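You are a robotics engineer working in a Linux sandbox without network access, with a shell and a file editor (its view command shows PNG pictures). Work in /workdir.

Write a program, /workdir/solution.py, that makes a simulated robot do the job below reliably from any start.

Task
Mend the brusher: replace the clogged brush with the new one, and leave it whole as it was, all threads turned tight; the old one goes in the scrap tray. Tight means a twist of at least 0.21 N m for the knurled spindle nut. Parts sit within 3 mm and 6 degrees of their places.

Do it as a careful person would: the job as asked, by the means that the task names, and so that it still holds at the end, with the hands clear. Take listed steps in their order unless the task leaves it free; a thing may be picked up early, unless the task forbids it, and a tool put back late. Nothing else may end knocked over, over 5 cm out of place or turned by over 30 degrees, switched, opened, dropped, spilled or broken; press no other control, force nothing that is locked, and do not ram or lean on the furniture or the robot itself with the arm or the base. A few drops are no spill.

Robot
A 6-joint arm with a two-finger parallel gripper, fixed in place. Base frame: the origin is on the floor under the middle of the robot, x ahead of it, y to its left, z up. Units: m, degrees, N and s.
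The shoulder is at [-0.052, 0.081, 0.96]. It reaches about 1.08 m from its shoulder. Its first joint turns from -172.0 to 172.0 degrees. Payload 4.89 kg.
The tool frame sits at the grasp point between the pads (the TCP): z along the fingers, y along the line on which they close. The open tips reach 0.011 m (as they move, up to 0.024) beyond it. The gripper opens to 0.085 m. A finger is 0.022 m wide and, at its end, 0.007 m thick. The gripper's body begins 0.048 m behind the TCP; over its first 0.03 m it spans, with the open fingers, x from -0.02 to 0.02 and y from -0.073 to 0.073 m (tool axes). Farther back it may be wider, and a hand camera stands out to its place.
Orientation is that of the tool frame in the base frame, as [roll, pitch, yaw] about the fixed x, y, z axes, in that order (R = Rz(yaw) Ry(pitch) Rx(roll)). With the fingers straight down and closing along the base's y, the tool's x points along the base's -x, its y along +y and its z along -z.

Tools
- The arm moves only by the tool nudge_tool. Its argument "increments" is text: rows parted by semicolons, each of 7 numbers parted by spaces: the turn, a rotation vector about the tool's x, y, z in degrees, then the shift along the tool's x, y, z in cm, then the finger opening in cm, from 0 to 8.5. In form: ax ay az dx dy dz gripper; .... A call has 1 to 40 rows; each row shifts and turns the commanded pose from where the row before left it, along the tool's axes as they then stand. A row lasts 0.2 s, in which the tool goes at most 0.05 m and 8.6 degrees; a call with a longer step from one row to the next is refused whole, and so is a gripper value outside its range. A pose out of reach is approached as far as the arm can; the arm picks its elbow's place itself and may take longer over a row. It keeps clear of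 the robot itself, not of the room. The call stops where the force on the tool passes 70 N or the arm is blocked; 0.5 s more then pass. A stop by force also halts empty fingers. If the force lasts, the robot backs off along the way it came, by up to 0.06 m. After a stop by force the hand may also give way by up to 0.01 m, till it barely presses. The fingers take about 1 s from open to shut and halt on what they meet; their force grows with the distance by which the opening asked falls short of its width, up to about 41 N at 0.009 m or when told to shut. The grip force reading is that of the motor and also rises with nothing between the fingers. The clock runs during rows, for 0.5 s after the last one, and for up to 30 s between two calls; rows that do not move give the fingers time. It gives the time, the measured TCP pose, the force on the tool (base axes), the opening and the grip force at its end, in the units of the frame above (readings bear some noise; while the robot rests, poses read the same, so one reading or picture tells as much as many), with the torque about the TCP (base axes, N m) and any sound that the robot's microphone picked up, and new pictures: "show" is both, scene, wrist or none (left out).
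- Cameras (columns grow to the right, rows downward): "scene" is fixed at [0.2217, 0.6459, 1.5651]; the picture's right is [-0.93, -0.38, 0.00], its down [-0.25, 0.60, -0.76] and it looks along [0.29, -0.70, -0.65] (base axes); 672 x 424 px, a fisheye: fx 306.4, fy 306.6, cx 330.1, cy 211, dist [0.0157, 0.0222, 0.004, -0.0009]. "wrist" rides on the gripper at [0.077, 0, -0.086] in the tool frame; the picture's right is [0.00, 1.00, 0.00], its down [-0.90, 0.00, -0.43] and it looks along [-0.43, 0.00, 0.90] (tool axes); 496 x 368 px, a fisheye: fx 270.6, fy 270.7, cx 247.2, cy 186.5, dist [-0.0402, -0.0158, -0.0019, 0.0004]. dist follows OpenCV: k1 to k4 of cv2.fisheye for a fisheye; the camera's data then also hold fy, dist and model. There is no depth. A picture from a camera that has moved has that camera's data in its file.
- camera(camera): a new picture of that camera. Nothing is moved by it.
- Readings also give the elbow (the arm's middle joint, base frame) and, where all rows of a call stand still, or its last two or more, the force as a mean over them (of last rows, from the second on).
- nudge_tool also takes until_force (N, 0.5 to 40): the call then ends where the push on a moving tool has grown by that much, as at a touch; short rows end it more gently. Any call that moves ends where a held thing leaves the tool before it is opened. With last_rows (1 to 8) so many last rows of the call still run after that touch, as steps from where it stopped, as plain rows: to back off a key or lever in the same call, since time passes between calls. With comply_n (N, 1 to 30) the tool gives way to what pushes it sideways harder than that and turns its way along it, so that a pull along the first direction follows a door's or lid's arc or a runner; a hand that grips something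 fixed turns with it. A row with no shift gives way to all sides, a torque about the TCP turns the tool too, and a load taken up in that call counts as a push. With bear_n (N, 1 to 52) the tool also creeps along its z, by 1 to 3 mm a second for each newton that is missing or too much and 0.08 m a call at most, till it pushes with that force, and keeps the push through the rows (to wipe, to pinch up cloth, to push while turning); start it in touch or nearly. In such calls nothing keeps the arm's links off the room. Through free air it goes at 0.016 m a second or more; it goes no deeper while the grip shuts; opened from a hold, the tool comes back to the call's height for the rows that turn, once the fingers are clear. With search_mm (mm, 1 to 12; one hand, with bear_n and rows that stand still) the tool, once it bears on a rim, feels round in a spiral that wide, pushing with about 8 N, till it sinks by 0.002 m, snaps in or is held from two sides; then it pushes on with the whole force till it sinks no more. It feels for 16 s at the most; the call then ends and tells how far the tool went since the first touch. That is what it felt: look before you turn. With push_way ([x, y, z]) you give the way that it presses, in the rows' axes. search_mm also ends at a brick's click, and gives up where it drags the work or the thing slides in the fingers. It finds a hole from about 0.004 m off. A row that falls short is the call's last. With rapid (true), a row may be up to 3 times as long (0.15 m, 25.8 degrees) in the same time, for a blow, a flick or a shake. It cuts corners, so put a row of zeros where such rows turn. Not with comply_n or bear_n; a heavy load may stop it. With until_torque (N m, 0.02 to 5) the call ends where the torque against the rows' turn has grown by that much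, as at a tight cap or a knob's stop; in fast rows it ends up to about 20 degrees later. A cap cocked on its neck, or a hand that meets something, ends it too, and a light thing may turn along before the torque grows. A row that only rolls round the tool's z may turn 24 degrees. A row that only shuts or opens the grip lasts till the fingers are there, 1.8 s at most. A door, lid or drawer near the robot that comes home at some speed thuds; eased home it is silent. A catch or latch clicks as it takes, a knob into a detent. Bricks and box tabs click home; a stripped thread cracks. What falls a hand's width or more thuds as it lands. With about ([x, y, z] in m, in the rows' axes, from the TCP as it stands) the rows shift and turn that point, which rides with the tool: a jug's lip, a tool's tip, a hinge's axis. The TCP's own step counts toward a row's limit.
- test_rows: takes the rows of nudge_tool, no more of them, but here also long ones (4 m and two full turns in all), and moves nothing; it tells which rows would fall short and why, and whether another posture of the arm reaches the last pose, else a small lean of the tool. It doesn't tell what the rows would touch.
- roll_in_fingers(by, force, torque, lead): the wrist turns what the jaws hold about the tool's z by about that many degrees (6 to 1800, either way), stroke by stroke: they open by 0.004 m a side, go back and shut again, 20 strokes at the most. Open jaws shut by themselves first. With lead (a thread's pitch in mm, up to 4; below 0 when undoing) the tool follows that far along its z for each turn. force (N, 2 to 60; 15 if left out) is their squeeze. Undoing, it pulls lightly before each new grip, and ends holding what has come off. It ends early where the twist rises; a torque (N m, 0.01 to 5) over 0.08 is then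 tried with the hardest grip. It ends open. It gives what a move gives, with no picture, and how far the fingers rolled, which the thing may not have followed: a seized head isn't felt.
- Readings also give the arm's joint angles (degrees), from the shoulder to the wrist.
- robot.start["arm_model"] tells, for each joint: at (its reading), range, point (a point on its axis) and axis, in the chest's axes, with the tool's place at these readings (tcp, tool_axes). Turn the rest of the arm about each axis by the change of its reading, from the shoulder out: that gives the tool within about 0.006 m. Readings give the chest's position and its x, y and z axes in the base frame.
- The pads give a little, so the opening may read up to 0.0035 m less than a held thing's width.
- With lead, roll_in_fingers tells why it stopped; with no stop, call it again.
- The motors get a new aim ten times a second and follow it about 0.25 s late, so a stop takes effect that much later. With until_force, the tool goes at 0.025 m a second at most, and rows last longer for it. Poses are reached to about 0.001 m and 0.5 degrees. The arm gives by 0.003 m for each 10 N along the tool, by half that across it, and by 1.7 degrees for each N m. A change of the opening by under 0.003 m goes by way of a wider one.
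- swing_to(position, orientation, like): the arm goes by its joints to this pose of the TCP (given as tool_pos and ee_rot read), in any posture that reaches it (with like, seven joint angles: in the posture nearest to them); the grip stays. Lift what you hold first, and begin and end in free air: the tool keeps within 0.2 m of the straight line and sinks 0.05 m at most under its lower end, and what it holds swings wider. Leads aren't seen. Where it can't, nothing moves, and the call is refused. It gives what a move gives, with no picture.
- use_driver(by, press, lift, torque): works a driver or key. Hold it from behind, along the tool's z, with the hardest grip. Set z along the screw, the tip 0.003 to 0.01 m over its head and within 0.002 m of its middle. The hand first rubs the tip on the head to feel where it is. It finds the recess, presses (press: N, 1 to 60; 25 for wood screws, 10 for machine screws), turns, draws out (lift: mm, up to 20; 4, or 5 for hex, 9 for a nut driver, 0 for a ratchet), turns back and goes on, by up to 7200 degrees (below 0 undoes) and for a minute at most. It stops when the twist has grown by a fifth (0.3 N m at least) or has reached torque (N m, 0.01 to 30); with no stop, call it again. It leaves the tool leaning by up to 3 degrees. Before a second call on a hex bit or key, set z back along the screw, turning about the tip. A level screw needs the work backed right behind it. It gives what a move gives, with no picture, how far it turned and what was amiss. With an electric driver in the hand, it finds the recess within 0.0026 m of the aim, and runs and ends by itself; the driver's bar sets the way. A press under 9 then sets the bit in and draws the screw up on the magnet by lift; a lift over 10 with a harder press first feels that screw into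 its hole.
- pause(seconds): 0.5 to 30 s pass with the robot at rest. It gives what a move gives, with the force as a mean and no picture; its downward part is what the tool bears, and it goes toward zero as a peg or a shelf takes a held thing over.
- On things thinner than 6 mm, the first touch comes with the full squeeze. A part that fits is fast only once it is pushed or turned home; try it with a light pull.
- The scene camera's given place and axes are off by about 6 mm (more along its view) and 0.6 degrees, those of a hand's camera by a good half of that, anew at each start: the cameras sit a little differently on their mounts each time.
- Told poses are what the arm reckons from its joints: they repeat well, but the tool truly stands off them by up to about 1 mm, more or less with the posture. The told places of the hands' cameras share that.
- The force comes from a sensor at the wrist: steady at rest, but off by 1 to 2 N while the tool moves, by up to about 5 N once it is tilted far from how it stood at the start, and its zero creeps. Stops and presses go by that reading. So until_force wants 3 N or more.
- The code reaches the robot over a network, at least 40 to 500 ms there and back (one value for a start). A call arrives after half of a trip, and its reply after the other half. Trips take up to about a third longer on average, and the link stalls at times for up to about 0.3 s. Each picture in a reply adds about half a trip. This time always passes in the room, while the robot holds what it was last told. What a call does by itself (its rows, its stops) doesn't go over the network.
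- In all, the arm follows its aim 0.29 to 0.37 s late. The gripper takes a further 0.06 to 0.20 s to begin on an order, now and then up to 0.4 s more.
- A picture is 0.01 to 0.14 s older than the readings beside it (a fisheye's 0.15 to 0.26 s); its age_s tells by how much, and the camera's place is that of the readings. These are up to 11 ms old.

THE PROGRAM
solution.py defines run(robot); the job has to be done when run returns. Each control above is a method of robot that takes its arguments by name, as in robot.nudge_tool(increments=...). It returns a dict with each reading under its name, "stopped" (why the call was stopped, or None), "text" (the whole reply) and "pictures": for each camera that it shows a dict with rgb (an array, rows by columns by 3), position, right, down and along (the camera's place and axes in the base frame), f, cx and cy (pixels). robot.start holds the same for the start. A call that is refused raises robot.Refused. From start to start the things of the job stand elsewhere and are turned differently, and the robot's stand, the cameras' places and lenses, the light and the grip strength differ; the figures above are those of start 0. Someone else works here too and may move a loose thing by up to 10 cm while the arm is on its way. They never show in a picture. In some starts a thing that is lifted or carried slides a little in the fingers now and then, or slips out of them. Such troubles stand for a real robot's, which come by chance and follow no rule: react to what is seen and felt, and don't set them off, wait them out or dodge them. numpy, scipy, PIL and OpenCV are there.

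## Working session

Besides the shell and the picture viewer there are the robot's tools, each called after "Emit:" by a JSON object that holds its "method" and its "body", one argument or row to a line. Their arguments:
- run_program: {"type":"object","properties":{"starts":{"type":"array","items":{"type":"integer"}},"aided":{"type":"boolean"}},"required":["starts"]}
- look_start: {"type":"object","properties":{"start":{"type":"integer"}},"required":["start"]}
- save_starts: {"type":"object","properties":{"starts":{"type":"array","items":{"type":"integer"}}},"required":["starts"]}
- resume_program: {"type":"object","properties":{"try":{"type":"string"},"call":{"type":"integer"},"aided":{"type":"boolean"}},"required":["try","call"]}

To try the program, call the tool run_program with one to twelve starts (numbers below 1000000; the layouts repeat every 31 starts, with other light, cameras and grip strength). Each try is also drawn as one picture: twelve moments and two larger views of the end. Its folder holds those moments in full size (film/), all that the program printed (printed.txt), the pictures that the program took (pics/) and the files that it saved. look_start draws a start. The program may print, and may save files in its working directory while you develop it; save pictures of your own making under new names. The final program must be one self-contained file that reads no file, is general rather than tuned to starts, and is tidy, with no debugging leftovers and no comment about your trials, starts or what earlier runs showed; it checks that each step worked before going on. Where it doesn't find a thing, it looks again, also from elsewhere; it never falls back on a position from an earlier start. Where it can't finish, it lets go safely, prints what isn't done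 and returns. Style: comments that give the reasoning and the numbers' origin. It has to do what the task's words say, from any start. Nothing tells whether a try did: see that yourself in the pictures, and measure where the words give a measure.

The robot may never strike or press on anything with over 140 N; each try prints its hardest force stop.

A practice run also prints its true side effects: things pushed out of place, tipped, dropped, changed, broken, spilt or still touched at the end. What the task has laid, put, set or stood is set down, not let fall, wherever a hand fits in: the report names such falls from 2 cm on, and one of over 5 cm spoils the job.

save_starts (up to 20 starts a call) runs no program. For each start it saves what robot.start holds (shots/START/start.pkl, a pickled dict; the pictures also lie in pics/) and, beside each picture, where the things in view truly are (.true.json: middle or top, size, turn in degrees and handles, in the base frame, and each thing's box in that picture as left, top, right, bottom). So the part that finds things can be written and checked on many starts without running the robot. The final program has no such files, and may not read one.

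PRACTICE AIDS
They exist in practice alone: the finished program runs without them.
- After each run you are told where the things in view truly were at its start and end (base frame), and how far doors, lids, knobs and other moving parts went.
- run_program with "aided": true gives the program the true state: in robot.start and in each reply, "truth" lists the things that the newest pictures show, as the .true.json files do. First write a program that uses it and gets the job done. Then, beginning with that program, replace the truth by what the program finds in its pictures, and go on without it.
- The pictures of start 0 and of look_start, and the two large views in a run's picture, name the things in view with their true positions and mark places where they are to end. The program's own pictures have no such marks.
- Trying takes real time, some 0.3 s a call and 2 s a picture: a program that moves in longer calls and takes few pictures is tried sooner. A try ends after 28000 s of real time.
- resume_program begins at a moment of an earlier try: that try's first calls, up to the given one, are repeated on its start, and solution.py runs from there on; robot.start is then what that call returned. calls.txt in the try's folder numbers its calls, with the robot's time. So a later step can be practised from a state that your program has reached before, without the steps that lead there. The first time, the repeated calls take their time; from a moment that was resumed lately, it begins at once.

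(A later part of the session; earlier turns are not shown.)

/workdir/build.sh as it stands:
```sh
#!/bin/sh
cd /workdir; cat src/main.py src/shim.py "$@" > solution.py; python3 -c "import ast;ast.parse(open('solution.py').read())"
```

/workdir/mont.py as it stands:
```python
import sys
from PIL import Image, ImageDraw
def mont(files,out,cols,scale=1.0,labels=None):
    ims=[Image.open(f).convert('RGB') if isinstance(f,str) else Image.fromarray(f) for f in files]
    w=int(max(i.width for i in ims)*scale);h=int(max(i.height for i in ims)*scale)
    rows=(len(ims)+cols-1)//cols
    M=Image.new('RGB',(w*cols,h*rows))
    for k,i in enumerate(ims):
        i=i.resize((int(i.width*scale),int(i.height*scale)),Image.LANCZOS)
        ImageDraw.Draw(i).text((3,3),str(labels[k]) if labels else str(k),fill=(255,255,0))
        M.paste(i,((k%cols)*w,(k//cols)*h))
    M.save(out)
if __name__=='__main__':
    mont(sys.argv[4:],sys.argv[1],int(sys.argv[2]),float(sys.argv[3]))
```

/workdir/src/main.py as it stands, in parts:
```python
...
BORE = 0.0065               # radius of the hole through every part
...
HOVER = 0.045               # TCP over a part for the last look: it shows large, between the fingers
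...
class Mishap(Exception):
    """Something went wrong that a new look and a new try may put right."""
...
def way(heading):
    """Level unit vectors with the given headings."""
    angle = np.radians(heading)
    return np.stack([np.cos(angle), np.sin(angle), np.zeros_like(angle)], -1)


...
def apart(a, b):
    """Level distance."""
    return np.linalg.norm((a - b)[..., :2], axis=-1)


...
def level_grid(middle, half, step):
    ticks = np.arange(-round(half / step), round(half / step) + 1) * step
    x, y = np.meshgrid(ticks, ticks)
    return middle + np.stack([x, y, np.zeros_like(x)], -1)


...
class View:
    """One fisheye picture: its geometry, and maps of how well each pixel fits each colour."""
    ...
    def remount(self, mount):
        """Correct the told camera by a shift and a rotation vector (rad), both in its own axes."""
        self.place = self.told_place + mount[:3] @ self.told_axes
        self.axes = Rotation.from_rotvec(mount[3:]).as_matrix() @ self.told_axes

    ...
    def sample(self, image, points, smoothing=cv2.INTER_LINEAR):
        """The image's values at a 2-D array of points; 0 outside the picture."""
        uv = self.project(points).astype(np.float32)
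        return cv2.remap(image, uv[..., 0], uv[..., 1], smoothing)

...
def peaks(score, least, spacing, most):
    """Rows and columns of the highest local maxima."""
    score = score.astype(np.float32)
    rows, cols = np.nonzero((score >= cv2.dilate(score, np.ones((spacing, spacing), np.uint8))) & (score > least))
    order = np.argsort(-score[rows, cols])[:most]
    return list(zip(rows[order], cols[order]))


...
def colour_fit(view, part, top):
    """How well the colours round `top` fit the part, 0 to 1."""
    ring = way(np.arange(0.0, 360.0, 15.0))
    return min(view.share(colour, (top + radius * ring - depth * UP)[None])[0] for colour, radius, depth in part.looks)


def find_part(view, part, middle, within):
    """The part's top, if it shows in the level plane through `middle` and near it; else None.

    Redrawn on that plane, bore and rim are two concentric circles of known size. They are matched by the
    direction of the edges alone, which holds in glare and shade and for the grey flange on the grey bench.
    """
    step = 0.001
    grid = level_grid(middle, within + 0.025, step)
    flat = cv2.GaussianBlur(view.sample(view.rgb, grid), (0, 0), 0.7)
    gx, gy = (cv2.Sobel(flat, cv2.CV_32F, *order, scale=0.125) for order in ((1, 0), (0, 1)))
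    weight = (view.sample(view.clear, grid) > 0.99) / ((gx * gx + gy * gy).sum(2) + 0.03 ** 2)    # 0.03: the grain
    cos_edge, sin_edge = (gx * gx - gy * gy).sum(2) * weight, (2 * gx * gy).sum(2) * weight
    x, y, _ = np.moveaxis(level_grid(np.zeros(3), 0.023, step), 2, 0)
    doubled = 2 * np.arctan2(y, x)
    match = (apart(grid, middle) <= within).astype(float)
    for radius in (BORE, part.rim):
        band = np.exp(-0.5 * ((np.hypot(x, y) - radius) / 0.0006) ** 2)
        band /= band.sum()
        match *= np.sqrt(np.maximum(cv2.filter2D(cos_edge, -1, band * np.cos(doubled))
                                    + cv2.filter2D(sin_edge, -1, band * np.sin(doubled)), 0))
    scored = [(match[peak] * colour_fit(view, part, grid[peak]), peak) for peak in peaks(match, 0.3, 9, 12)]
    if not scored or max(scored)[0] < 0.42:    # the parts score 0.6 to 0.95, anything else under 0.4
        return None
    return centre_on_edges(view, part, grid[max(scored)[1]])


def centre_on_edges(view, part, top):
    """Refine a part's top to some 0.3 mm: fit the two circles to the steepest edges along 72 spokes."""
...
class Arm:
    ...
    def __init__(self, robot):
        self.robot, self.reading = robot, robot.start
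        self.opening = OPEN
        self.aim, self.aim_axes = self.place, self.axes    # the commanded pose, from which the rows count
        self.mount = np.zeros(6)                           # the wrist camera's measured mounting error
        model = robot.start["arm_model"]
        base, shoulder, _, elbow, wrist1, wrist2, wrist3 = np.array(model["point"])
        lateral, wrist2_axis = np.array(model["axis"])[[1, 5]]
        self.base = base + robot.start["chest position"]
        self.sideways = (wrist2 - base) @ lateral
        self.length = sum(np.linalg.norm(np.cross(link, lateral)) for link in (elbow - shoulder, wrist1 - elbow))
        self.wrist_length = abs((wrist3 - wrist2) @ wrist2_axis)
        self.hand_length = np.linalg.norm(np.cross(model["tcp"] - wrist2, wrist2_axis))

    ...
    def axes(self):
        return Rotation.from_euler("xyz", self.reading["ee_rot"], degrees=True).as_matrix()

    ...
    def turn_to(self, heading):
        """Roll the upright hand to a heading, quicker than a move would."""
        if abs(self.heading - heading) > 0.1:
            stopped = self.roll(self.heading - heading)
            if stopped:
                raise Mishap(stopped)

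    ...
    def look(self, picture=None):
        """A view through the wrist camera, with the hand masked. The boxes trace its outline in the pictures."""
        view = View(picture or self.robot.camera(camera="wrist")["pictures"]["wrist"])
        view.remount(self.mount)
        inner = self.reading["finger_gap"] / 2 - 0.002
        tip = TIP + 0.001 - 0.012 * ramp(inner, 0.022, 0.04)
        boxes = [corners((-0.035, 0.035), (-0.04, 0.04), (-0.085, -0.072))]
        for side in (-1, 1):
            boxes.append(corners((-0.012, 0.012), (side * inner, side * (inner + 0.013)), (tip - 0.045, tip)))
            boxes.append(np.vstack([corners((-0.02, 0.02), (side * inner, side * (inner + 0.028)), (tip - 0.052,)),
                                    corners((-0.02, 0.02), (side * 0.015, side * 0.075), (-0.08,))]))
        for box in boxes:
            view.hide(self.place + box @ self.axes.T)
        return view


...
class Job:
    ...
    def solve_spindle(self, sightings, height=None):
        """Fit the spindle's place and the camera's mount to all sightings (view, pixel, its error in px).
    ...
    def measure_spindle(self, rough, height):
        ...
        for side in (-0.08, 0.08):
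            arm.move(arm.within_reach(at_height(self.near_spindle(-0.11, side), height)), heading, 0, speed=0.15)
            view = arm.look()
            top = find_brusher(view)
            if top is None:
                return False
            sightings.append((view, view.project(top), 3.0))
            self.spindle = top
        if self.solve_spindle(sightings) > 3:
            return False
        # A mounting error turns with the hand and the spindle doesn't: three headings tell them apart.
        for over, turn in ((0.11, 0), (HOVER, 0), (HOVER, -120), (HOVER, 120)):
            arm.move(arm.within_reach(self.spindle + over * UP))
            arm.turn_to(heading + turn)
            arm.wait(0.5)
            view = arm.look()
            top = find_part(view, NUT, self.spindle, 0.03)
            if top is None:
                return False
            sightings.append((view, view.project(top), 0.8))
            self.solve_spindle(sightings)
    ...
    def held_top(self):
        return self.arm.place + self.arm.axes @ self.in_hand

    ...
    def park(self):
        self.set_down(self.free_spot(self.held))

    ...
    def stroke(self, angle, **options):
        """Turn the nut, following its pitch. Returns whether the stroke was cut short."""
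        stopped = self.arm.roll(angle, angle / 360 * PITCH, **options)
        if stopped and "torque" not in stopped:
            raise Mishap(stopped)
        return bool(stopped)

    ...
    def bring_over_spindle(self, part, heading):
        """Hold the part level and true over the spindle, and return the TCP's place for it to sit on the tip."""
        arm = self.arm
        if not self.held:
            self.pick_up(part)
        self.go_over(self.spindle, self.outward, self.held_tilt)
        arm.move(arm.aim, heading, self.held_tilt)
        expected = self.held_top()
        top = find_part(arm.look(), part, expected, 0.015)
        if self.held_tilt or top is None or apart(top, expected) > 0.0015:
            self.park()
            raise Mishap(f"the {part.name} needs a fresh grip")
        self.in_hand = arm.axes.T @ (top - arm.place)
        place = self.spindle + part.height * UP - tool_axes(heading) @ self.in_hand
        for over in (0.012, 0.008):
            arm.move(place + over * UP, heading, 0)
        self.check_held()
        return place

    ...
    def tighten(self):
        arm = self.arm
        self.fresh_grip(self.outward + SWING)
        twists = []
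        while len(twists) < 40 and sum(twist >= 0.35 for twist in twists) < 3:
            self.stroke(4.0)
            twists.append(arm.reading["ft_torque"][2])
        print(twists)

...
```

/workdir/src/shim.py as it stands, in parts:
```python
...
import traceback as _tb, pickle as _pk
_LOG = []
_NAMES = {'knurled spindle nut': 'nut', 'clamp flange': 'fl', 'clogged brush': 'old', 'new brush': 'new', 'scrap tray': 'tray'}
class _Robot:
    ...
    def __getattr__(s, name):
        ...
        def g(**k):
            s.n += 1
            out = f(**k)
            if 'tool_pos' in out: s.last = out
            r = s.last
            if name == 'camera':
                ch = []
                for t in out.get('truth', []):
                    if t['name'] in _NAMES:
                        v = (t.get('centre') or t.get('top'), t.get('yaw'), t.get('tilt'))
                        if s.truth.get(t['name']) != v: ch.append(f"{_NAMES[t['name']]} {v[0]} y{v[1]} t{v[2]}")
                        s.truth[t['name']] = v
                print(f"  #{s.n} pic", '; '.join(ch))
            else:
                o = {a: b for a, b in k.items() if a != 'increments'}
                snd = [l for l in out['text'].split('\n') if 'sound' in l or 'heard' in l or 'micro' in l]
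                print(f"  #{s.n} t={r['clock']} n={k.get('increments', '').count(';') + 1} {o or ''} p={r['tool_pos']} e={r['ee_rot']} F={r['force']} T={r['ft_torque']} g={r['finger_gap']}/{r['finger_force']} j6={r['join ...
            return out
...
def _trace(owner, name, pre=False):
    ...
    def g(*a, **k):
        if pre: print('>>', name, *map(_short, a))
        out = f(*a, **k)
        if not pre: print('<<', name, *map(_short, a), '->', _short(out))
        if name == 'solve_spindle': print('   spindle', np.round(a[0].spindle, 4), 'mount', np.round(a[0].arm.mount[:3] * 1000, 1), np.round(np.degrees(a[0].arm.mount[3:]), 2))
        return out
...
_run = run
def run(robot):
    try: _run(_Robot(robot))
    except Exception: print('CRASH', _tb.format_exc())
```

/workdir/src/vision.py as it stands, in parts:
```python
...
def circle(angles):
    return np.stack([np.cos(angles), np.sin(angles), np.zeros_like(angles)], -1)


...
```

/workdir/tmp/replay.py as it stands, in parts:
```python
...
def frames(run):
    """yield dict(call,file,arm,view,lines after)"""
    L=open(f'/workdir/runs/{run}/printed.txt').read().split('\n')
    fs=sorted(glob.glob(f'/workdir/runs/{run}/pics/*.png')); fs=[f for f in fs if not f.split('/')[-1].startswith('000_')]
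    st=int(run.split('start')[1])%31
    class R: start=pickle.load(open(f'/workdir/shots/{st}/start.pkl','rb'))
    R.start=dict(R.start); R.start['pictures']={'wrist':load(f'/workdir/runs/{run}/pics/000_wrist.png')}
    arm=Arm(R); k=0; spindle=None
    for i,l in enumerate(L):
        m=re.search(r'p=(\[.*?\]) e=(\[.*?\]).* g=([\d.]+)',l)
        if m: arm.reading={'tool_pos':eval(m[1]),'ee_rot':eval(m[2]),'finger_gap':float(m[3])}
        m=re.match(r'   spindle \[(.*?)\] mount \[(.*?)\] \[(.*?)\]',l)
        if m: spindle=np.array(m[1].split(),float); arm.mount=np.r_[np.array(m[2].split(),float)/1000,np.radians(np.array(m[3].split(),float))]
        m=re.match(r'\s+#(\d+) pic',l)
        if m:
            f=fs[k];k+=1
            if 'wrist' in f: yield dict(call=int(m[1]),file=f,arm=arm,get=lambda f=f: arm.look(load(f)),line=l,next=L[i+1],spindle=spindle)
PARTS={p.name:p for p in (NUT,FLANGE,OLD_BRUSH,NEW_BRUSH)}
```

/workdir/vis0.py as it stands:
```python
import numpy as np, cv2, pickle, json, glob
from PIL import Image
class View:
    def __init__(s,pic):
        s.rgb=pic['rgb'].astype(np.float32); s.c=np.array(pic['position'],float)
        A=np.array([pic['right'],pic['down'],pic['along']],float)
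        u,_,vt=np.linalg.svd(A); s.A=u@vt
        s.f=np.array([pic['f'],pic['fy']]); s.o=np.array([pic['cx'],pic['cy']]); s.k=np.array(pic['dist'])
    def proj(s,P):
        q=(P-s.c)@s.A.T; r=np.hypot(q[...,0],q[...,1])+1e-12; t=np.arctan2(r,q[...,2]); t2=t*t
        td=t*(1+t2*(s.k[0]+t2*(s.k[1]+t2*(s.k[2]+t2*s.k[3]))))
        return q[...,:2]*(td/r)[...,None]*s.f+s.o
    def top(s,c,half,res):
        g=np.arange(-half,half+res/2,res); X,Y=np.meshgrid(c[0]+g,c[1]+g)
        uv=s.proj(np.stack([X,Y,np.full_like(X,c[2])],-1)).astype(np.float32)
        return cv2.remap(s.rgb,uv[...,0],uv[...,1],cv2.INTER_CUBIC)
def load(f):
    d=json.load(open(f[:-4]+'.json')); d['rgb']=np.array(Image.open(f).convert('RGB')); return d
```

View /workdir/tmp/m.png

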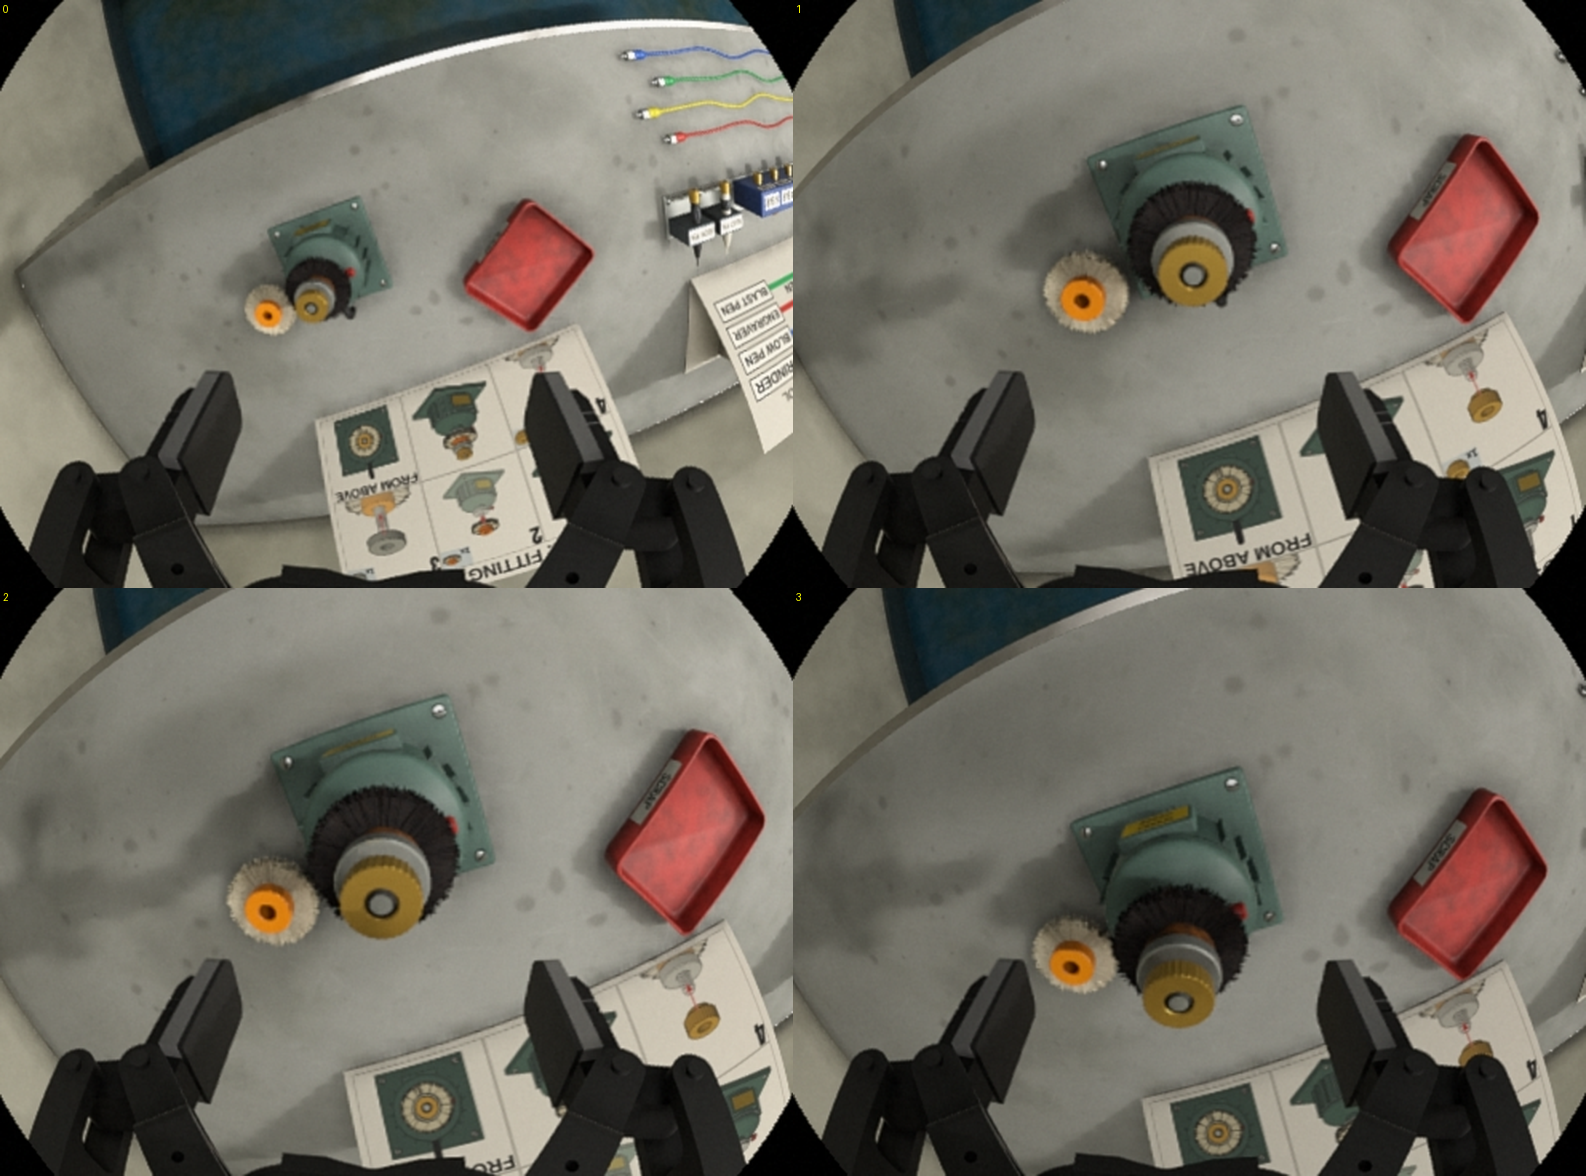

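```bash
cd /workdir && cp src/main.py src/main_v1.py && python3 - <<'E'
import re
p='src/main.py'; s=open(p).read()
def rep(a,b,n=1):
    global s
    assert s.count(a)==n,(a,s.count(a)); s=s.replace(a,b)

# ring matching split in two
rep('''def find_part(view, part, middle, within):
    """The part's top, if it shows in the level plane through `middle` and near it; else None.

    Redrawn''','''def match_rings(view, part, middle, within):
    """The best places for the part's top in the level plane through `middle`, as (score, place).

    Redrawn''')
rep('''    scored = [(match[peak] * colour_fit(view, part, grid[peak]), peak) for peak in peaks(match, 0.3, 9, 12)]
    if not scored or max(scored)[0] < 0.42:    # the parts score 0.6 to 0.95, anything else under 0.4
        return None
    return centre_on_edges(view, part, grid[max(scored)[1]])
''','''    return [(match[peak], grid[peak]) for peak in peaks(match, 0.1, 9, 12)]


def find_part(view, part, middle, within):
    """The part's top, if it shows near `middle` and at that height; else None."""
    best, found = 0.42, None    # the parts score 0.6 to 0.95, anything else under 0.4
    for match, top in match_rings(view, part, middle, within):
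        score = match * min(1.4 * colour_fit(view, part, top), 1.0)    # glare may bleach a third of a ring
        if score > best:
            best, found = score, top
    return None if found is None else centre_on_edges(view, part, found)
''')
rep('''        self.mount = np.zeros(6)                           # the wrist camera's measured mounting error
''','''        self.mount = np.zeros(6)                           # the wrist camera's measured mounting error
        camera = View(robot.start["pictures"]["wrist"])
        self.to_camera = camera.axes @ (camera.place - self.place)    # from the TCP, in the camera's axes
''')
rep('''        view.remount(self.mount)
        inner''','''        view.told_place = self.place + self.to_camera @ view.told_axes    # so that eye and hand share one frame
        view.remount(self.mount)
        inner''')
rep('''        for over, turn in ((0.11, 0), (HOVER, 0), (HOVER, -120), (HOVER, 120)):
''','''        sightings = []
        for over, turn in ((0.11, 0), (0.11, -120), (HOVER, -120), (HOVER, 120), (HOVER, 0)):
''')
rep('''            self.solve_spindle(sightings)
        # Only a touch tells the nut's height from the camera's.
        arm.turn_to(heading)
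''','''            if len(sightings) > 1:
                self.solve_spindle(sightings)
        # Only a touch tells the nut's height from the camera's.
''')
rep('''        expected = self.held_top()
        top = find_part(arm.look(), part, expected, 0.015)
        if self.held_tilt or top is None or apart(top, expected) > 0.0015:
            self.park()
            raise Mishap(f"the {part.name} needs a fresh grip")
        self.in_hand = arm.axes.T @ (top - arm.place)
''','''        expected = self.held_top()
        matches = match_rings(arm.look(), part, expected, 0.012)
        print("INHAND", part.name, [(round(float(m), 2), np.round((t - expected) @ arm.axes * 1000, 1)[:2]) for m, t in matches[:3]])
        if self.held_tilt or not matches or apart(matches[0][1], expected) > 0.0015:
            self.park()
            raise Mishap(f"the {part.name} needs a fresh grip")
''')
rep('''        while len(twists) < 40 and sum(twist >= 0.35 for twist in twists) < 3:
            self.stroke(4.0)
            twists.append(arm.reading["ft_torque"][2])
        print(twists)''','''        while len(twists) < 30 and sum(twist >= 0.33 for twist in twists) < 2:
            self.stroke(4.0)
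            twists.append(arm.reading["ft_torque"][2])
        print("TWISTS", twists)''')
open(p,'w').write(s)

p='src/shim.py'; s=open(p).read()
rep('''_LOG = []
''','''import builtins as _bi
_F = open('log.txt', 'w')
def _log(*a): _bi.print(*a, file=_F, flush=True)
def print(*a): _log(*a); _bi.print(*a)
''')
s=s.replace('''                print(f"  #''','''                _log(f"  #''').replace("print('>>'","_log('>>'").replace("print('<<'","_log('<<'").replace("print('   spindle'","_log('   spindle'")
s=s.replace("try: _run(_Robot(robot))\n","r = _Robot(robot)\n    try: _run(r); print('END clock', r.last['clock'], 'calls', r.n)\n")
open(p,'w').write(s)
p='tmp/replay.py'; s=open(p).read()
rep("L=open(f'/workdir/runs/{run}/printed.txt')","import os\n    L=open(f'/workdir/runs/{run}/'+('log.txt' if os.path.exists(f'/workdir/runs/{run}/log.txt') else 'printed.txt'))")
open(p,'w').write(s)
E
./build.sh
```

```text
(no output)
```

Emit:
{"method": "run_program", "body": {
  "starts": [0,1,2,3],
  "aided": true
}}

```text
start 0: the program ran to its end; ended at 501 s after 254 calls; force stops 0; side effects: none; picture: runs/015_start0/film.png
truly, at the start (base frame, m): new brush middle [0.773, 0.413, 0.752], turned -49.0 degrees; clamp flange middle [0.67, 0.458, 0.861], turned -45.0 degrees; knurled spindle nut middle [0.67, 0.458, 0.874], turned -45.0 degrees; clogged brush middle [0.67, 0.458, 0.844], turned -45.0 degrees; scrap tray top [0.565, 0.684, 0.744], turned -6.0 degrees; blue plug middle [0.246, 0.671, 0.747], turned -45.0 degrees
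truly, at the end (base frame, m): new brush middle [0.67, 0.458, 0.844], turned -179.0 degrees; clamp flange middle [0.67, 0.459, 0.861], turned -45.0 degrees; knurled spindle nut middle [0.67, 0.458, 0.874], turned 178.0 degrees; clogged brush middle [0.566, 0.684, 0.756], turned -28.0 degrees; scrap tray top [0.565, 0.684, 0.744], turned -6.0 degrees; scrap tray middle [0.565, 0.684, 0.755], turned -6.0 degrees; leaflet middle [0.827, 0.745, 0.873], turned -39.0 degrees
INHAND new brush [(0.67, array([0.9, 0.5])), (0.26, array([10.8, -3.5])), (0.22, array([-10.3,   4.8]))]
INHAND clamp flange [(0.31, array([-0.5,  0.9]))]
INHAND spindle nut [(0.63, array([-1. ,  0.1])), (0.22, array([ 8. , -0.5])), (0.15, array([-10.2,  -3.4]))]
TWISTS [0.36, 0.5]
Done.
END clock 500.4 calls 254

start 1: the program ran to its end; ended at 553 s after 298 calls; force stops 0; side effects: none; picture: runs/015_start1/film.png
truly, at the start (base frame, m): new brush middle [0.846, 0.306, 0.752], turned 73.0 degrees; clamp flange middle [0.776, 0.423, 0.861], turned -45.0 degrees; knurled spindle nut middle [0.776, 0.423, 0.874], turned -45.0 degrees; clogged brush middle [0.776, 0.423, 0.844], turned -45.0 degrees; scrap tray top [0.689, 0.578, 0.744], turned -65.0 degrees
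truly, at the end (base frame, m): new brush middle [0.777, 0.423, 0.844], turned 83.0 degrees; clamp flange middle [0.777, 0.423, 0.861], turned -52.0 degrees; knurled spindle nut middle [0.776, 0.423, 0.874], turned 179.0 degrees; clogged brush middle [0.691, 0.577, 0.756], turned -33.0 degrees; scrap tray top [0.689, 0.578, 0.744], turned -65.0 degrees; scrap tray middle [0.689, 0.578, 0.755], turned -65.0 degrees; leaflet middle [0.965, 0.661, 0.873], turned -28.0 degrees
Trying again: the new brush is no longer where it was.
INHAND new brush [(0.65, array([0., 0.])), (0.26, array([10.4, -4.6])), (0.22, array([-10.9,   3.3]))]
INHAND clamp flange [(0.28, array([-0.4,  0.9]))]
INHAND spindle nut [(0.73, array([-2. ,  0.3])), (0.19, array([-10.6,  -3.5])), (0.17, array([-10.6,   3.6]))]
Trying again: the spindle nut needs a fresh grip.
INHAND spindle nut [(0.73, array([-1. ,  0.2])), (0.19, array([-10.6,  -3.4])), (0.17, array([-10.4,   4.6]))]
TWISTS [0.29, 0.25, 0.18, 0.08, -0.02, 0.08, 0.34, 0.46]
Done.
END clock 552.4 calls 298

start 2: the program ran to its end; ended at 210 s after 118 calls; force stops 0; side effects: none; picture: runs/015_start2/film.png
truly, at the start (base frame, m): new brush middle [0.767, 0.323, 0.752], turned 1.0 degrees; clamp flange middle [0.741, 0.458, 0.861], turned -45.0 degrees; clogged brush middle [0.741, 0.458, 0.844], turned -45.0 degrees; scrap tray top [0.578, 0.554, 0.744], turned -28.0 degrees
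truly, at the end (base frame, m): new brush middle [0.767, 0.323, 0.752], turned 1.0 degrees; clamp flange middle [0.741, 0.458, 0.861], turned -45.0 degrees; knurled spindle nut middle [0.652, 0.42, 0.755], turned -151.0 degrees; clogged brush middle [0.741, 0.458, 0.844], turned -45.0 degrees; scrap tray top [0.578, 0.554, 0.744], turned -28.0 degrees; scrap tray middle [0.578, 0.554, 0.755], turned -28.0 degrees; yellow plug middle [0.373, 0.727, 0.747], turned -45.0 degrees; red plug middle [0.373, 0.784, 0.747], turned -45.0 degrees; green plug middle [0.317, 0.727, 0.747], turned -45.0 degrees; blue plug middle [0.317, 0.671, 0.747], turned -45.0 degrees; leaflet middle [0.906, 0.646, 0.873], turned -41.0 degrees
Trying again: stopped in row 9: the held thing left the tool; the commanded pose is now the measured one.
Not done: the spindle nut was not found.
END clock 209.4 calls 118

start 3: the program ran to its end; ended at 703 s after 311 calls; force stops 0; side effects: none; picture: runs/015_start3/film.png
truly, at the start (base frame, m): new brush middle [0.882, 0.322, 0.752], turned -84.0 degrees; clamp flange middle [0.741, 0.387, 0.861], turned -45.0 degrees; knurled spindle nut middle [0.741, 0.387, 0.874], turned -45.0 degrees; clogged brush middle [0.741, 0.387, 0.844], turned -45.0 degrees; scrap tray top [0.563, 0.507, 0.744], turned -62.0 degrees; blue plug middle [0.317, 0.6, 0.747], turned -45.0 degrees; green plug middle [0.317, 0.656, 0.747], turned -45.0 degrees; yellow plug middle [0.373, 0.656, 0.747], turned -45.0 degrees; red plug middle [0.373, 0.713, 0.747], turned -45.0 degrees; scrap tray middle [0.563, 0.507, 0.755], turned -62.0 degrees
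truly, at the end (base frame, m): new brush middle [0.741, 0.388, 0.844], turned -77.0 degrees; clamp flange middle [0.741, 0.387, 0.861], turned -47.0 degrees; knurled spindle nut middle [0.741, 0.387, 0.874], turned -172.0 degrees; clogged brush middle [0.562, 0.502, 0.756], turned -31.0 degrees; scrap tray top [0.563, 0.507, 0.744], turned -62.0 degrees; scrap tray middle [0.563, 0.507, 0.755], turned -62.0 degrees; leaflet middle [0.974, 0.521, 0.873], turned -52.0 degrees
INHAND new brush [(0.66, array([0., 0.])), (0.24, array([10.2, -4.8])), (0.19, array([10. ,  4.7]))]
INHAND clamp flange [(0.36, array([0.6, 1.3])), (0.16, array([-2.7,  7.5]))]
INHAND spindle nut [(0.69, array([2.1, 0.6])), (0.17, array([-6.2,  5.2]))]
Trying again: the spindle nut needs a fresh grip.
INHAND spindle nut [(0.7, array([2.1, 0.6])), (0.17, array([-5.4,  4. ]))]
Trying again: the spindle nut needs a fresh grip.
INHAND spindle nut [(0.73, array([-1. ,  0.2])), (0.2, array([7.4, 1.7])), (0.15, array([-9.9, -4.3]))]
TWISTS [0.17, 0.1, -0.08, 0.12, 0.4, 0.55]
Done.
END clock 701.8 calls 311
```

```bash
cd /workdir; grep -n "pulls_free -> True" -A45 runs/015_start2/log.txt | cut -c1-260; ls runs/015_start2/pics | tail -30 | tr '\n' ' '; grep -n "pulls_free" runs/015_start2/log.txt
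```

```text
023_wrist.json 023_wrist.png 028_wrist.json 028_wrist.png 037_wrist.json 037_wrist.png 039_wrist.json 039_wrist.png 041_wrist.json 041_wrist.png 118_wrist.json 118_wrist.png 128_wrist.json 128_wrist.png 130_wrist.json 130_wrist.png 132_wrist.json 132_wrist.png 135_wrist.json 135_wrist.png 137_wrist.json 137_wrist.png 139_wrist.json 139_wrist.png 142_wrist.json 142_wrist.png 144_wrist.json 144_wrist.png 147_wrist.json 147_wrist.png 69:<< pulls_free  -> False
77:<< pulls_free  -> False
85:<< pulls_free  -> False
93:<< pulls_free  -> False
101:<< pulls_free  -> False
109:<< pulls_free  -> False
117:<< pulls_free  -> False
124:<< pulls_free  -> True
```

View /workdir/runs/015_start2/film.png

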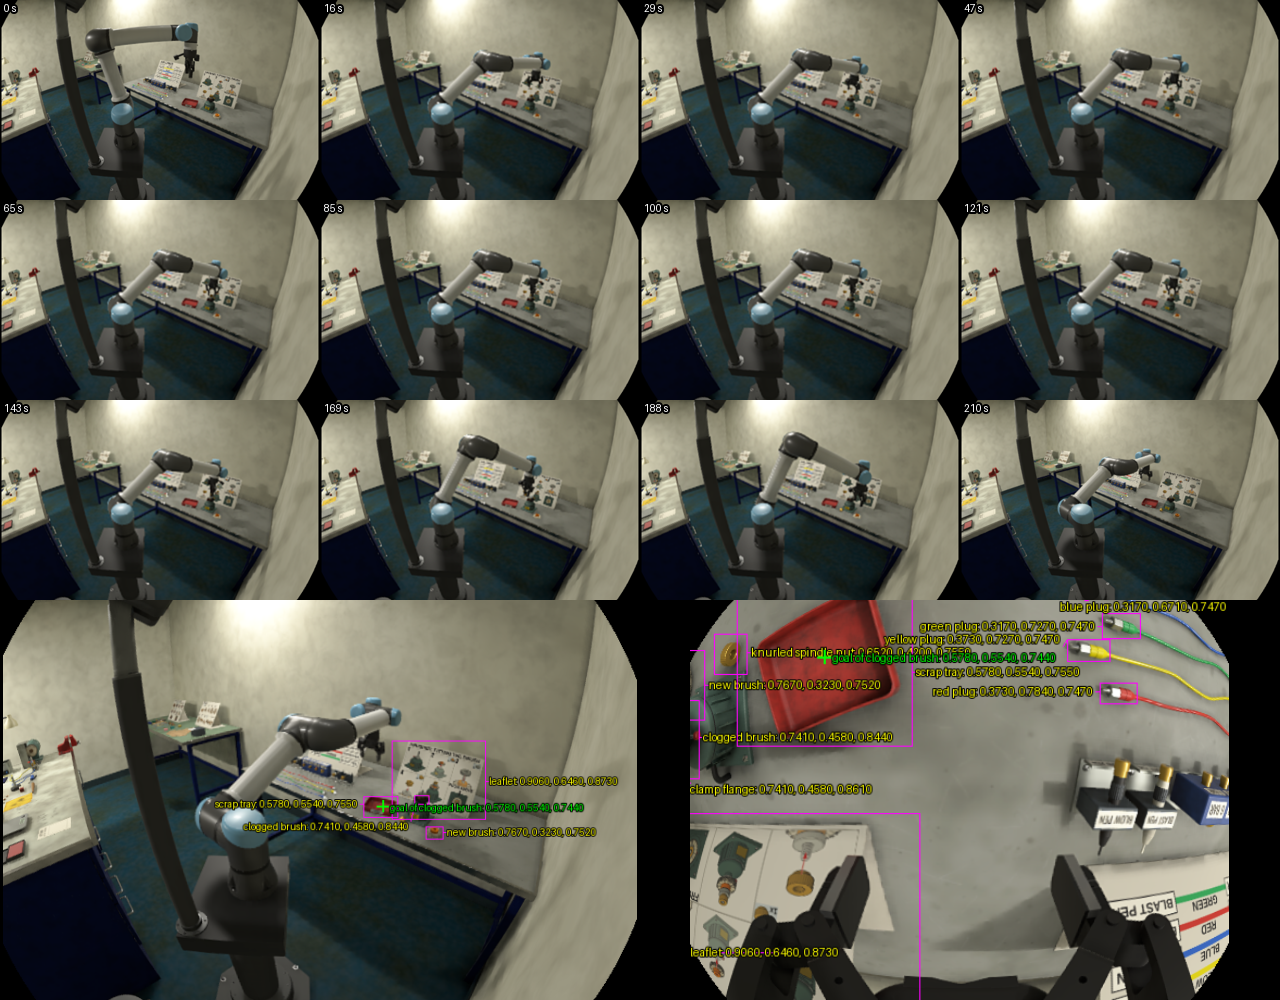

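```bash
cd /workdir && sed -n 120,175p runs/015_start2/log.txt | cut -c1-240; python3 - <<'E'
import sys; sys.path[:0]=['.']
from mont import mont
mont([f'runs/015_start2/pics/{k}_wrist.png' for k in ('118','128','130','132')],'tmp/m.png',2,1.6)
E
```

```text
  #87 t=150.3 n=3  p=[0.7416, 0.459, 0.9021] e=[-179.8, 0.1, 54.8] F=[0.3, -0.3, -0.8] T=[0.03, 0.04, 0.0] g=0.0429/0.1 j6=149.8  
  #88 t=151.9 n=1  p=[0.7417, 0.459, 0.9022] e=[-179.8, 0.1, 54.8] F=[0.8, -0.6, -0.5] T=[0.04, 0.03, -0.01] g=0.0316/38.2 j6=149.8  
  #89 t=155.4 n=14  p=[0.7414, 0.4585, 0.9031] e=[180.0, 0.2, -5.4] F=[0.3, -0.6, -1.0] T=[0.05, 0.01, -0.01] g=0.0316/39.4 j6=-150.1  
  #90 t=157.0 n=4  p=[0.7414, 0.4587, 0.9063] e=[180.0, 0.2, -5.5] F=[-0.2, -0.4, -1.7] T=[0.06, -0.02, -0.01] g=0.0316/38.9 j6=-150.0  
<< pulls_free  -> True
  #91 t=158.5 n=4 {'until_force': 20.0} p=[0.7413, 0.4587, 0.9194] e=[-179.9, 0.2, -5.5] F=[0.0, -0.4, -1.2] T=[0.05, 0.01, -0.01] g=0.0316/38.5 j6=-150.0  
  #92 t=160.1 n=4  p=[0.7412, 0.4585, 0.9418] e=[180.0, 0.2, -5.5] F=[0.4, -0.2, -0.8] T=[0.03, 0.06, 0.0] g=0.0316/38.7 j6=-150.0  
  #93 t=167.0 n=31  p=[0.6401, 0.4128, 0.9418] e=[-179.9, 0.2, -155.4] F=[0.3, -0.4, -1.5] T=[0.06, 0.05, 0.01] g=0.0316/38.7 j6=0.0  
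  #94 pic nut [0.641, 0.413, 0.924] y49.0 t0; tray [0.578, 0.554, 0.744] y-28.0 tNone; tray [0.578, 0.554, 0.755] y-28.0 t0
<< free_spot  spindle nut -> [0.6528 0.3691 0.7396]
>> set_down  [0.6528 0.3691 0.7396]
<< posture  [0.6528 0.3691 0.7566] spindle nut  -> (20.8504,0.0000)
  #95 t=168.8 n=4  p=[0.6533, 0.3695, 0.9422] e=[179.9, -0.2, -158.9] F=[0.1, -0.4, -1.0] T=[0.06, 0.02, 0.0] g=0.0316/38.5 j6=-0.3  
  #96 t=171.6 n=9  p=[0.6528, 0.3695, 0.8085] e=[-179.9, 0.1, -159.4] F=[0.3, -0.1, -0.1] T=[0.0, 0.04, 0.0] g=0.018/0.0 j6=0.3 stopped in row 9: the held thing left the tool; the commanded pose is now the measured one 
Trying again: stopped in row 9: the held thing left the tool; the commanded pose is now the measured one.
>> recover  spindle nut
  #97 t=173.2 n=1 {'seconds': 1.0} p=[0.6528, 0.3695, 0.8085] e=[-179.9, 0.1, -159.4] F=[0.4, -0.2, -0.1] T=[0.02, 0.04, -0.01] g=0.018/0.0 j6=0.3  
  #98 t=174.6 n=1  p=[0.6528, 0.3695, 0.8085] e=[-179.9, 0.1, -159.4] F=[0.0, -0.3, -0.3] T=[0.05, 0.0, 0.0] g=0.0467/0.0 j6=0.3  
  #99 t=177.1 n=9  p=[0.6528, 0.3694, 0.9424] e=[-179.9, 0.1, -159.4] F=[0.2, 0.1, 0.1] T=[-0.01, 0.03, 0.0] g=0.0467/0.1 j6=0.3  
  #100 t=178.7 n=1  p=[0.6528, 0.3694, 0.9424] e=[-179.9, 0.1, -159.4] F=[0.2, 0.2, -0.3] T=[-0.03, 0.03, -0.01] g=0.0853/0.1 j6=0.3  
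>> remove  spindle nut
  #101 t=180.0 n=3  p=[0.6528, 0.3694, 0.9424] e=[-179.9, 0.1, -159.4] F=[0.3, 0.1, -0.1] T=[-0.01, 0.04, -0.02] g=0.0853/0.1 j6=0.3  
  #102 pic nut [0.652, 0.42, 0.755] y-151.0 t90; tray [0.578, 0.554, 0.744] y-28.0 tNone; tray [0.578, 0.554, 0.755] y-28.0 t0
<< find_part  spindle nut [0.6528 0.3695 0.7566] 0.3000 -> None
  #103 t=182.3 n=5  p=[0.5769, 0.3834, 0.943] e=[179.9, -0.1, -155.3] F=[0.7, -0.1, -0.5] T=[0.0, 0.1, 0.0] g=0.0853/0.0 j6=-0.2  
  #104 pic tray [0.578, 0.554, 0.744] y-28.0 tNone; tray [0.578, 0.554, 0.755] y-28.0 t0
<< find_part  spindle nut [0.5771 0.3839 0.7566] 0.3000 -> None
  #105 t=184.8 n=7  p=[0.6953, 0.4384, 0.9426] e=[179.9, -0.1, -155.3] F=[0.3, -0.1, -0.4] T=[0.01, 0.04, -0.02] g=0.0853/0.0 j6=-0.1  
  #106 pic tray [0.578, 0.554, 0.744] y-28.0 tNone; tray [0.578, 0.554, 0.755] y-28.0 t0
<< find_part  spindle nut [0.6953 0.438  0.7566] 0.3000 -> None
  #107 t=188.1 n=10  p=[0.6872, 0.2147, 0.9426] e=[-179.9, 0.1, -172.5] F=[0.4, -0.1, -0.2] T=[0.02, 0.05, 0.0] g=0.0853/0.0 j6=-0.3  
  #108 pic tray [0.578, 0.554, 0.744] y-28.0 tNone; tray [0.578, 0.554, 0.755] y-28.0 t0
<< find_part  spindle nut [0.6876 0.2146 0.7566] 0.3000 -> None
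  #109 t=190.9 n=8  p=[0.8238, 0.2765, 0.9423] e=[-180.0, 0.2, -169.7] F=[0.0, -0.3, -0.5] T=[0.05, 0.0, 0.0] g=0.0853/0.1 j6=0.2  
  #110 pic tray [0.578, 0.554, 0.744] y-28.0 tNone; tray [0.578, 0.554, 0.755] y-28.0 t0
<< find_part  spindle nut [0.824  0.277  0.7566] 0.3000 -> None
  #111 t=195.6 n=17  p=[0.5222, 0.5781, 0.9436] e=[-180.0, 0.1, -139.0] F=[0.4, 0.1, -0.7] T=[0.0, 0.04, 0.0] g=0.0853/0.1 j6=-0.1  
  #112 pic tray [0.578, 0.554, 0.744] y-28.0 tNone; tray [0.578, 0.554, 0.755] y-28.0 t0
<< find_part  spindle nut [0.5212 0.5783 0.7606] 0.3000 -> None
  #113 t=198.2 n=7  p=[0.6574, 0.6406, 0.9424] e=[179.8, 0.0, -141.7] F=[-0.1, -0.5, -0.2] T=[0.07, -0.01, -0.02] g=0.0853/0.1 j6=-0.2  
  #114 pic tray [0.578, 0.554, 0.744] y-28.0 tNone; tray [0.578, 0.554, 0.755] y-28.0 t0
<< find_part  spindle nut [0.6576 0.6407 0.7566] 0.3000 -> [0.8243 0.7209 0.7566]
  #115 t=203.4 n=20  p=[0.8776, 0.1589, 0.9428] e=[179.9, 0.0, -178.3] F=[0.0, 0.0, -0.6] T=[0.0, 0.0, 0.01] g=0.0853/0.1 j6=0.0  
  #116 pic tray [0.578, 0.554, 0.744] y-28.0 tNone
<< find_part  spindle nut [0.8781 0.1588 0.7566] 0.3000 -> None
  #117 t=209.4 n=24  p=[0.5487, 0.7257, 0.9419] e=[-179.7, -0.2, -132.8] F=[0.5, -0.2, -0.4] T=[0.04, 0.08, 0.0] g=0.0853/0.0 j6=0.1  
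  #118 pic tray [0.578, 0.554, 0.755] y-28.0 t0
<< find_part  spindle nut [0.5952 0.7771 0.7566] 0.3000 -> [0.8527 0.7013 0.7566]
Not done: the spindle nut was not found.
END clock 209.4 calls 118
```

View /workdir/tmp/m.png

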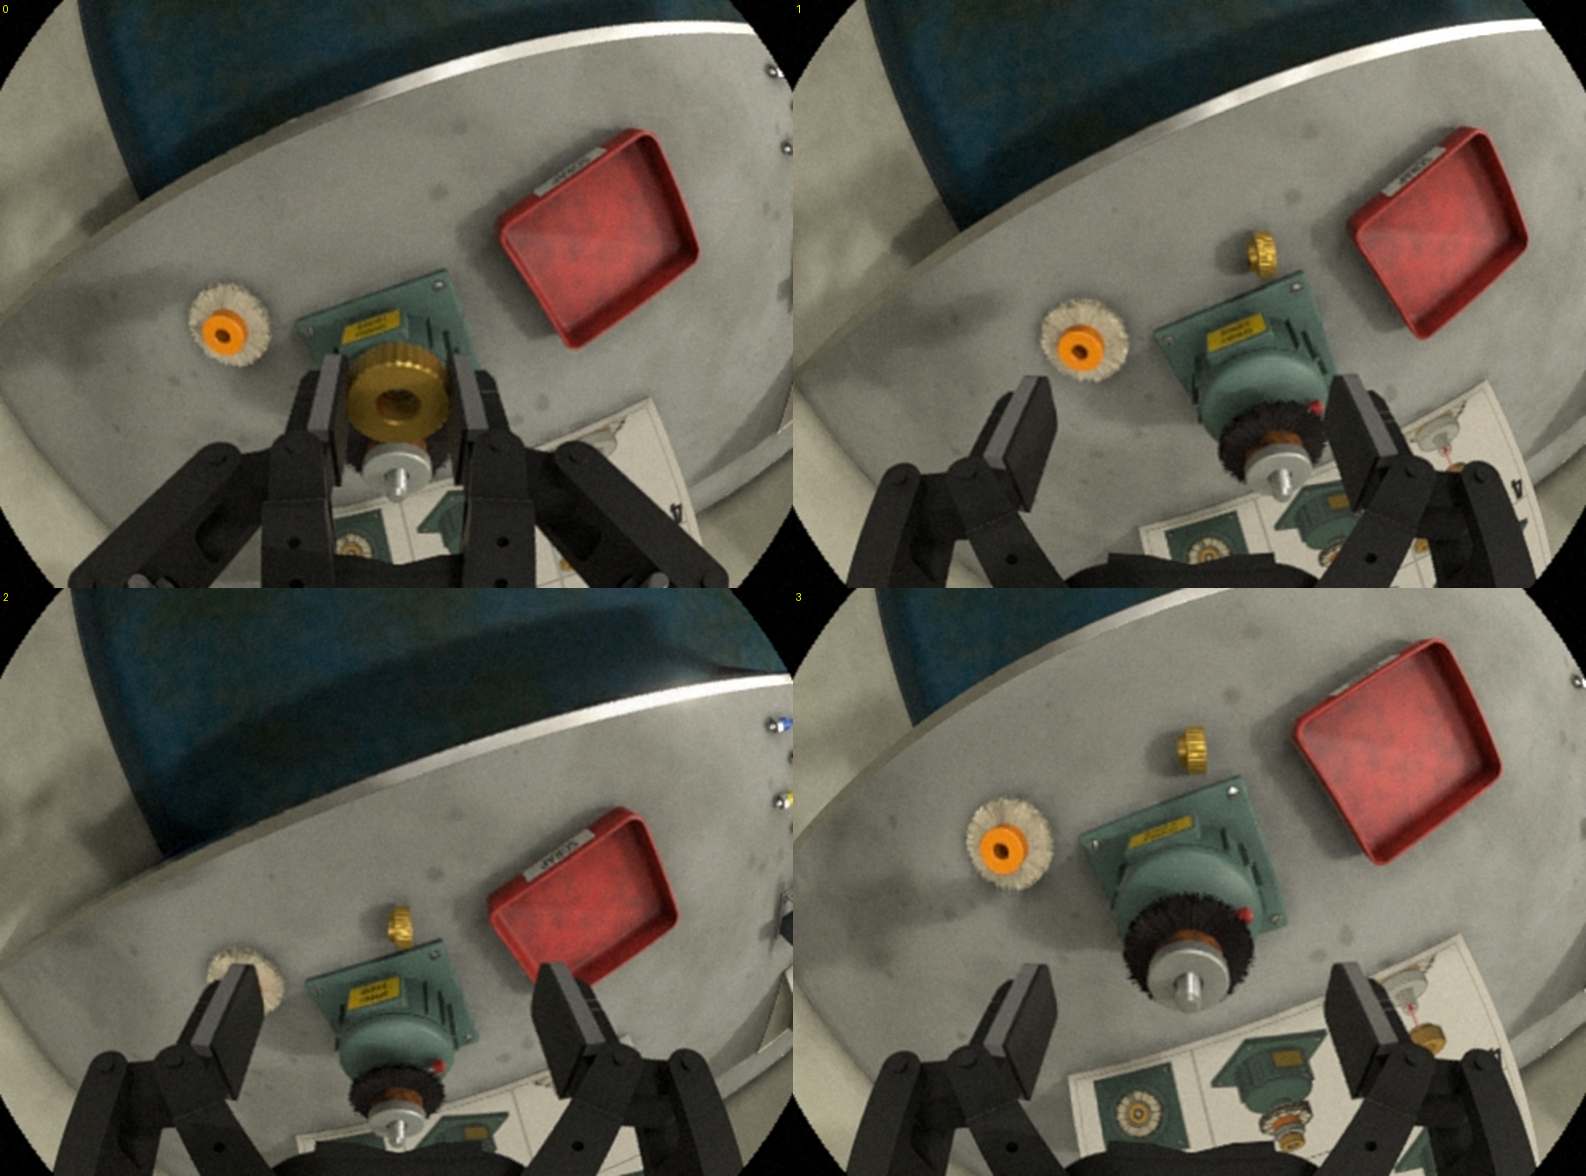

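```bash
cd /workdir/tmp && cat > t7.py <<'E'
from replay import *
ims=[];lab=[]
for run in sys.argv[1:]:
    for fr in frames(run):
        arm=fr['arm']
        if fr['next'].startswith('INHAND'):
            part=[p for n,p in PARTS.items() if n in fr['next']][0]
            v=fr['get'](); mid=arm.place+arm.axes[:,2]*part.hold
            ms=match_rings(v,part,mid,0.012); t=centre_on_edges(v,part,ms[0][1])
            print(run,fr['call'],part.name,round(ms[0][0],2),np.round((ms[0][1]-mid)@arm.axes*1000,1)[:2],None if t is None else np.round((t-mid)@arm.axes*1000,2)[:2], arm.reading['finger_gap'])
            gr=level_grid(mid,0.03,0.0002); im=np.clip(v.sample(v.rgb,gr,cv2.INTER_CUBIC)*200,0,255)*(0.6+0.4*v.sample(v.clear,gr))[...,None]+ (1-v.sample(v.clear,gr))[...,None]*[40,0,40]
            im=im.astype(np.uint8).copy()
            if t is not None:
                c=((t-mid)[:2]/0.0002+150)
                for r in (BORE,part.rim):
                    for a in range(0,360,15): cv2.circle(im,tuple(np.round(c+r/0.0002*way(float(a))[:2]).astype(int).tolist()),1,(0,255,0),-1)
            ims.append(im);lab.append(f"{run} {fr['call']}")
mont(ims[:24],'/workdir/tmp/m.png',6,0.9,lab)
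E
python3 t7.py 015_start0 015_start1 015_start3
```

```text
015_start0 158 new brush 0.66 [0. 0.] [0.09 0.12] 0.0356
015_start0 180 clamp flange 0.32 [-0.5  0.9] [-0.13  0.14] 0.0381
015_start0 202 spindle nut 0.63 [-2.   0.1] [-1.78 -0.2 ] 0.0321
015_start1 170 new brush 0.66 [0.9 0.4] [ 0.56 -0.07] 0.0357
015_start1 192 clamp flange 0.28 [0.6 1.3] [-0.02 -0.11] 0.0381
015_start1 214 spindle nut 0.73 [0. 0.] [-0.37 -0.13] 0.0315
015_start1 240 spindle nut 0.73 [0. 0.] [-0.41 -0.1 ] 0.0315
015_start3 159 new brush 0.65 [0.9 0.3] [0.09 0.11] 0.0356
015_start3 181 clamp flange 0.35 [0.6 1.3] [-0.11  0.09] 0.0392
015_start3 203 spindle nut 0.69 [3.1 0.5] [2.95 0.09] 0.0305
015_start3 229 spindle nut 0.7 [2.1 0.6] [1.68 0.12] 0.0305
015_start3 255 spindle nut 0.73 [-2.   0.4] [-2.14  0.16] 0.0305
```

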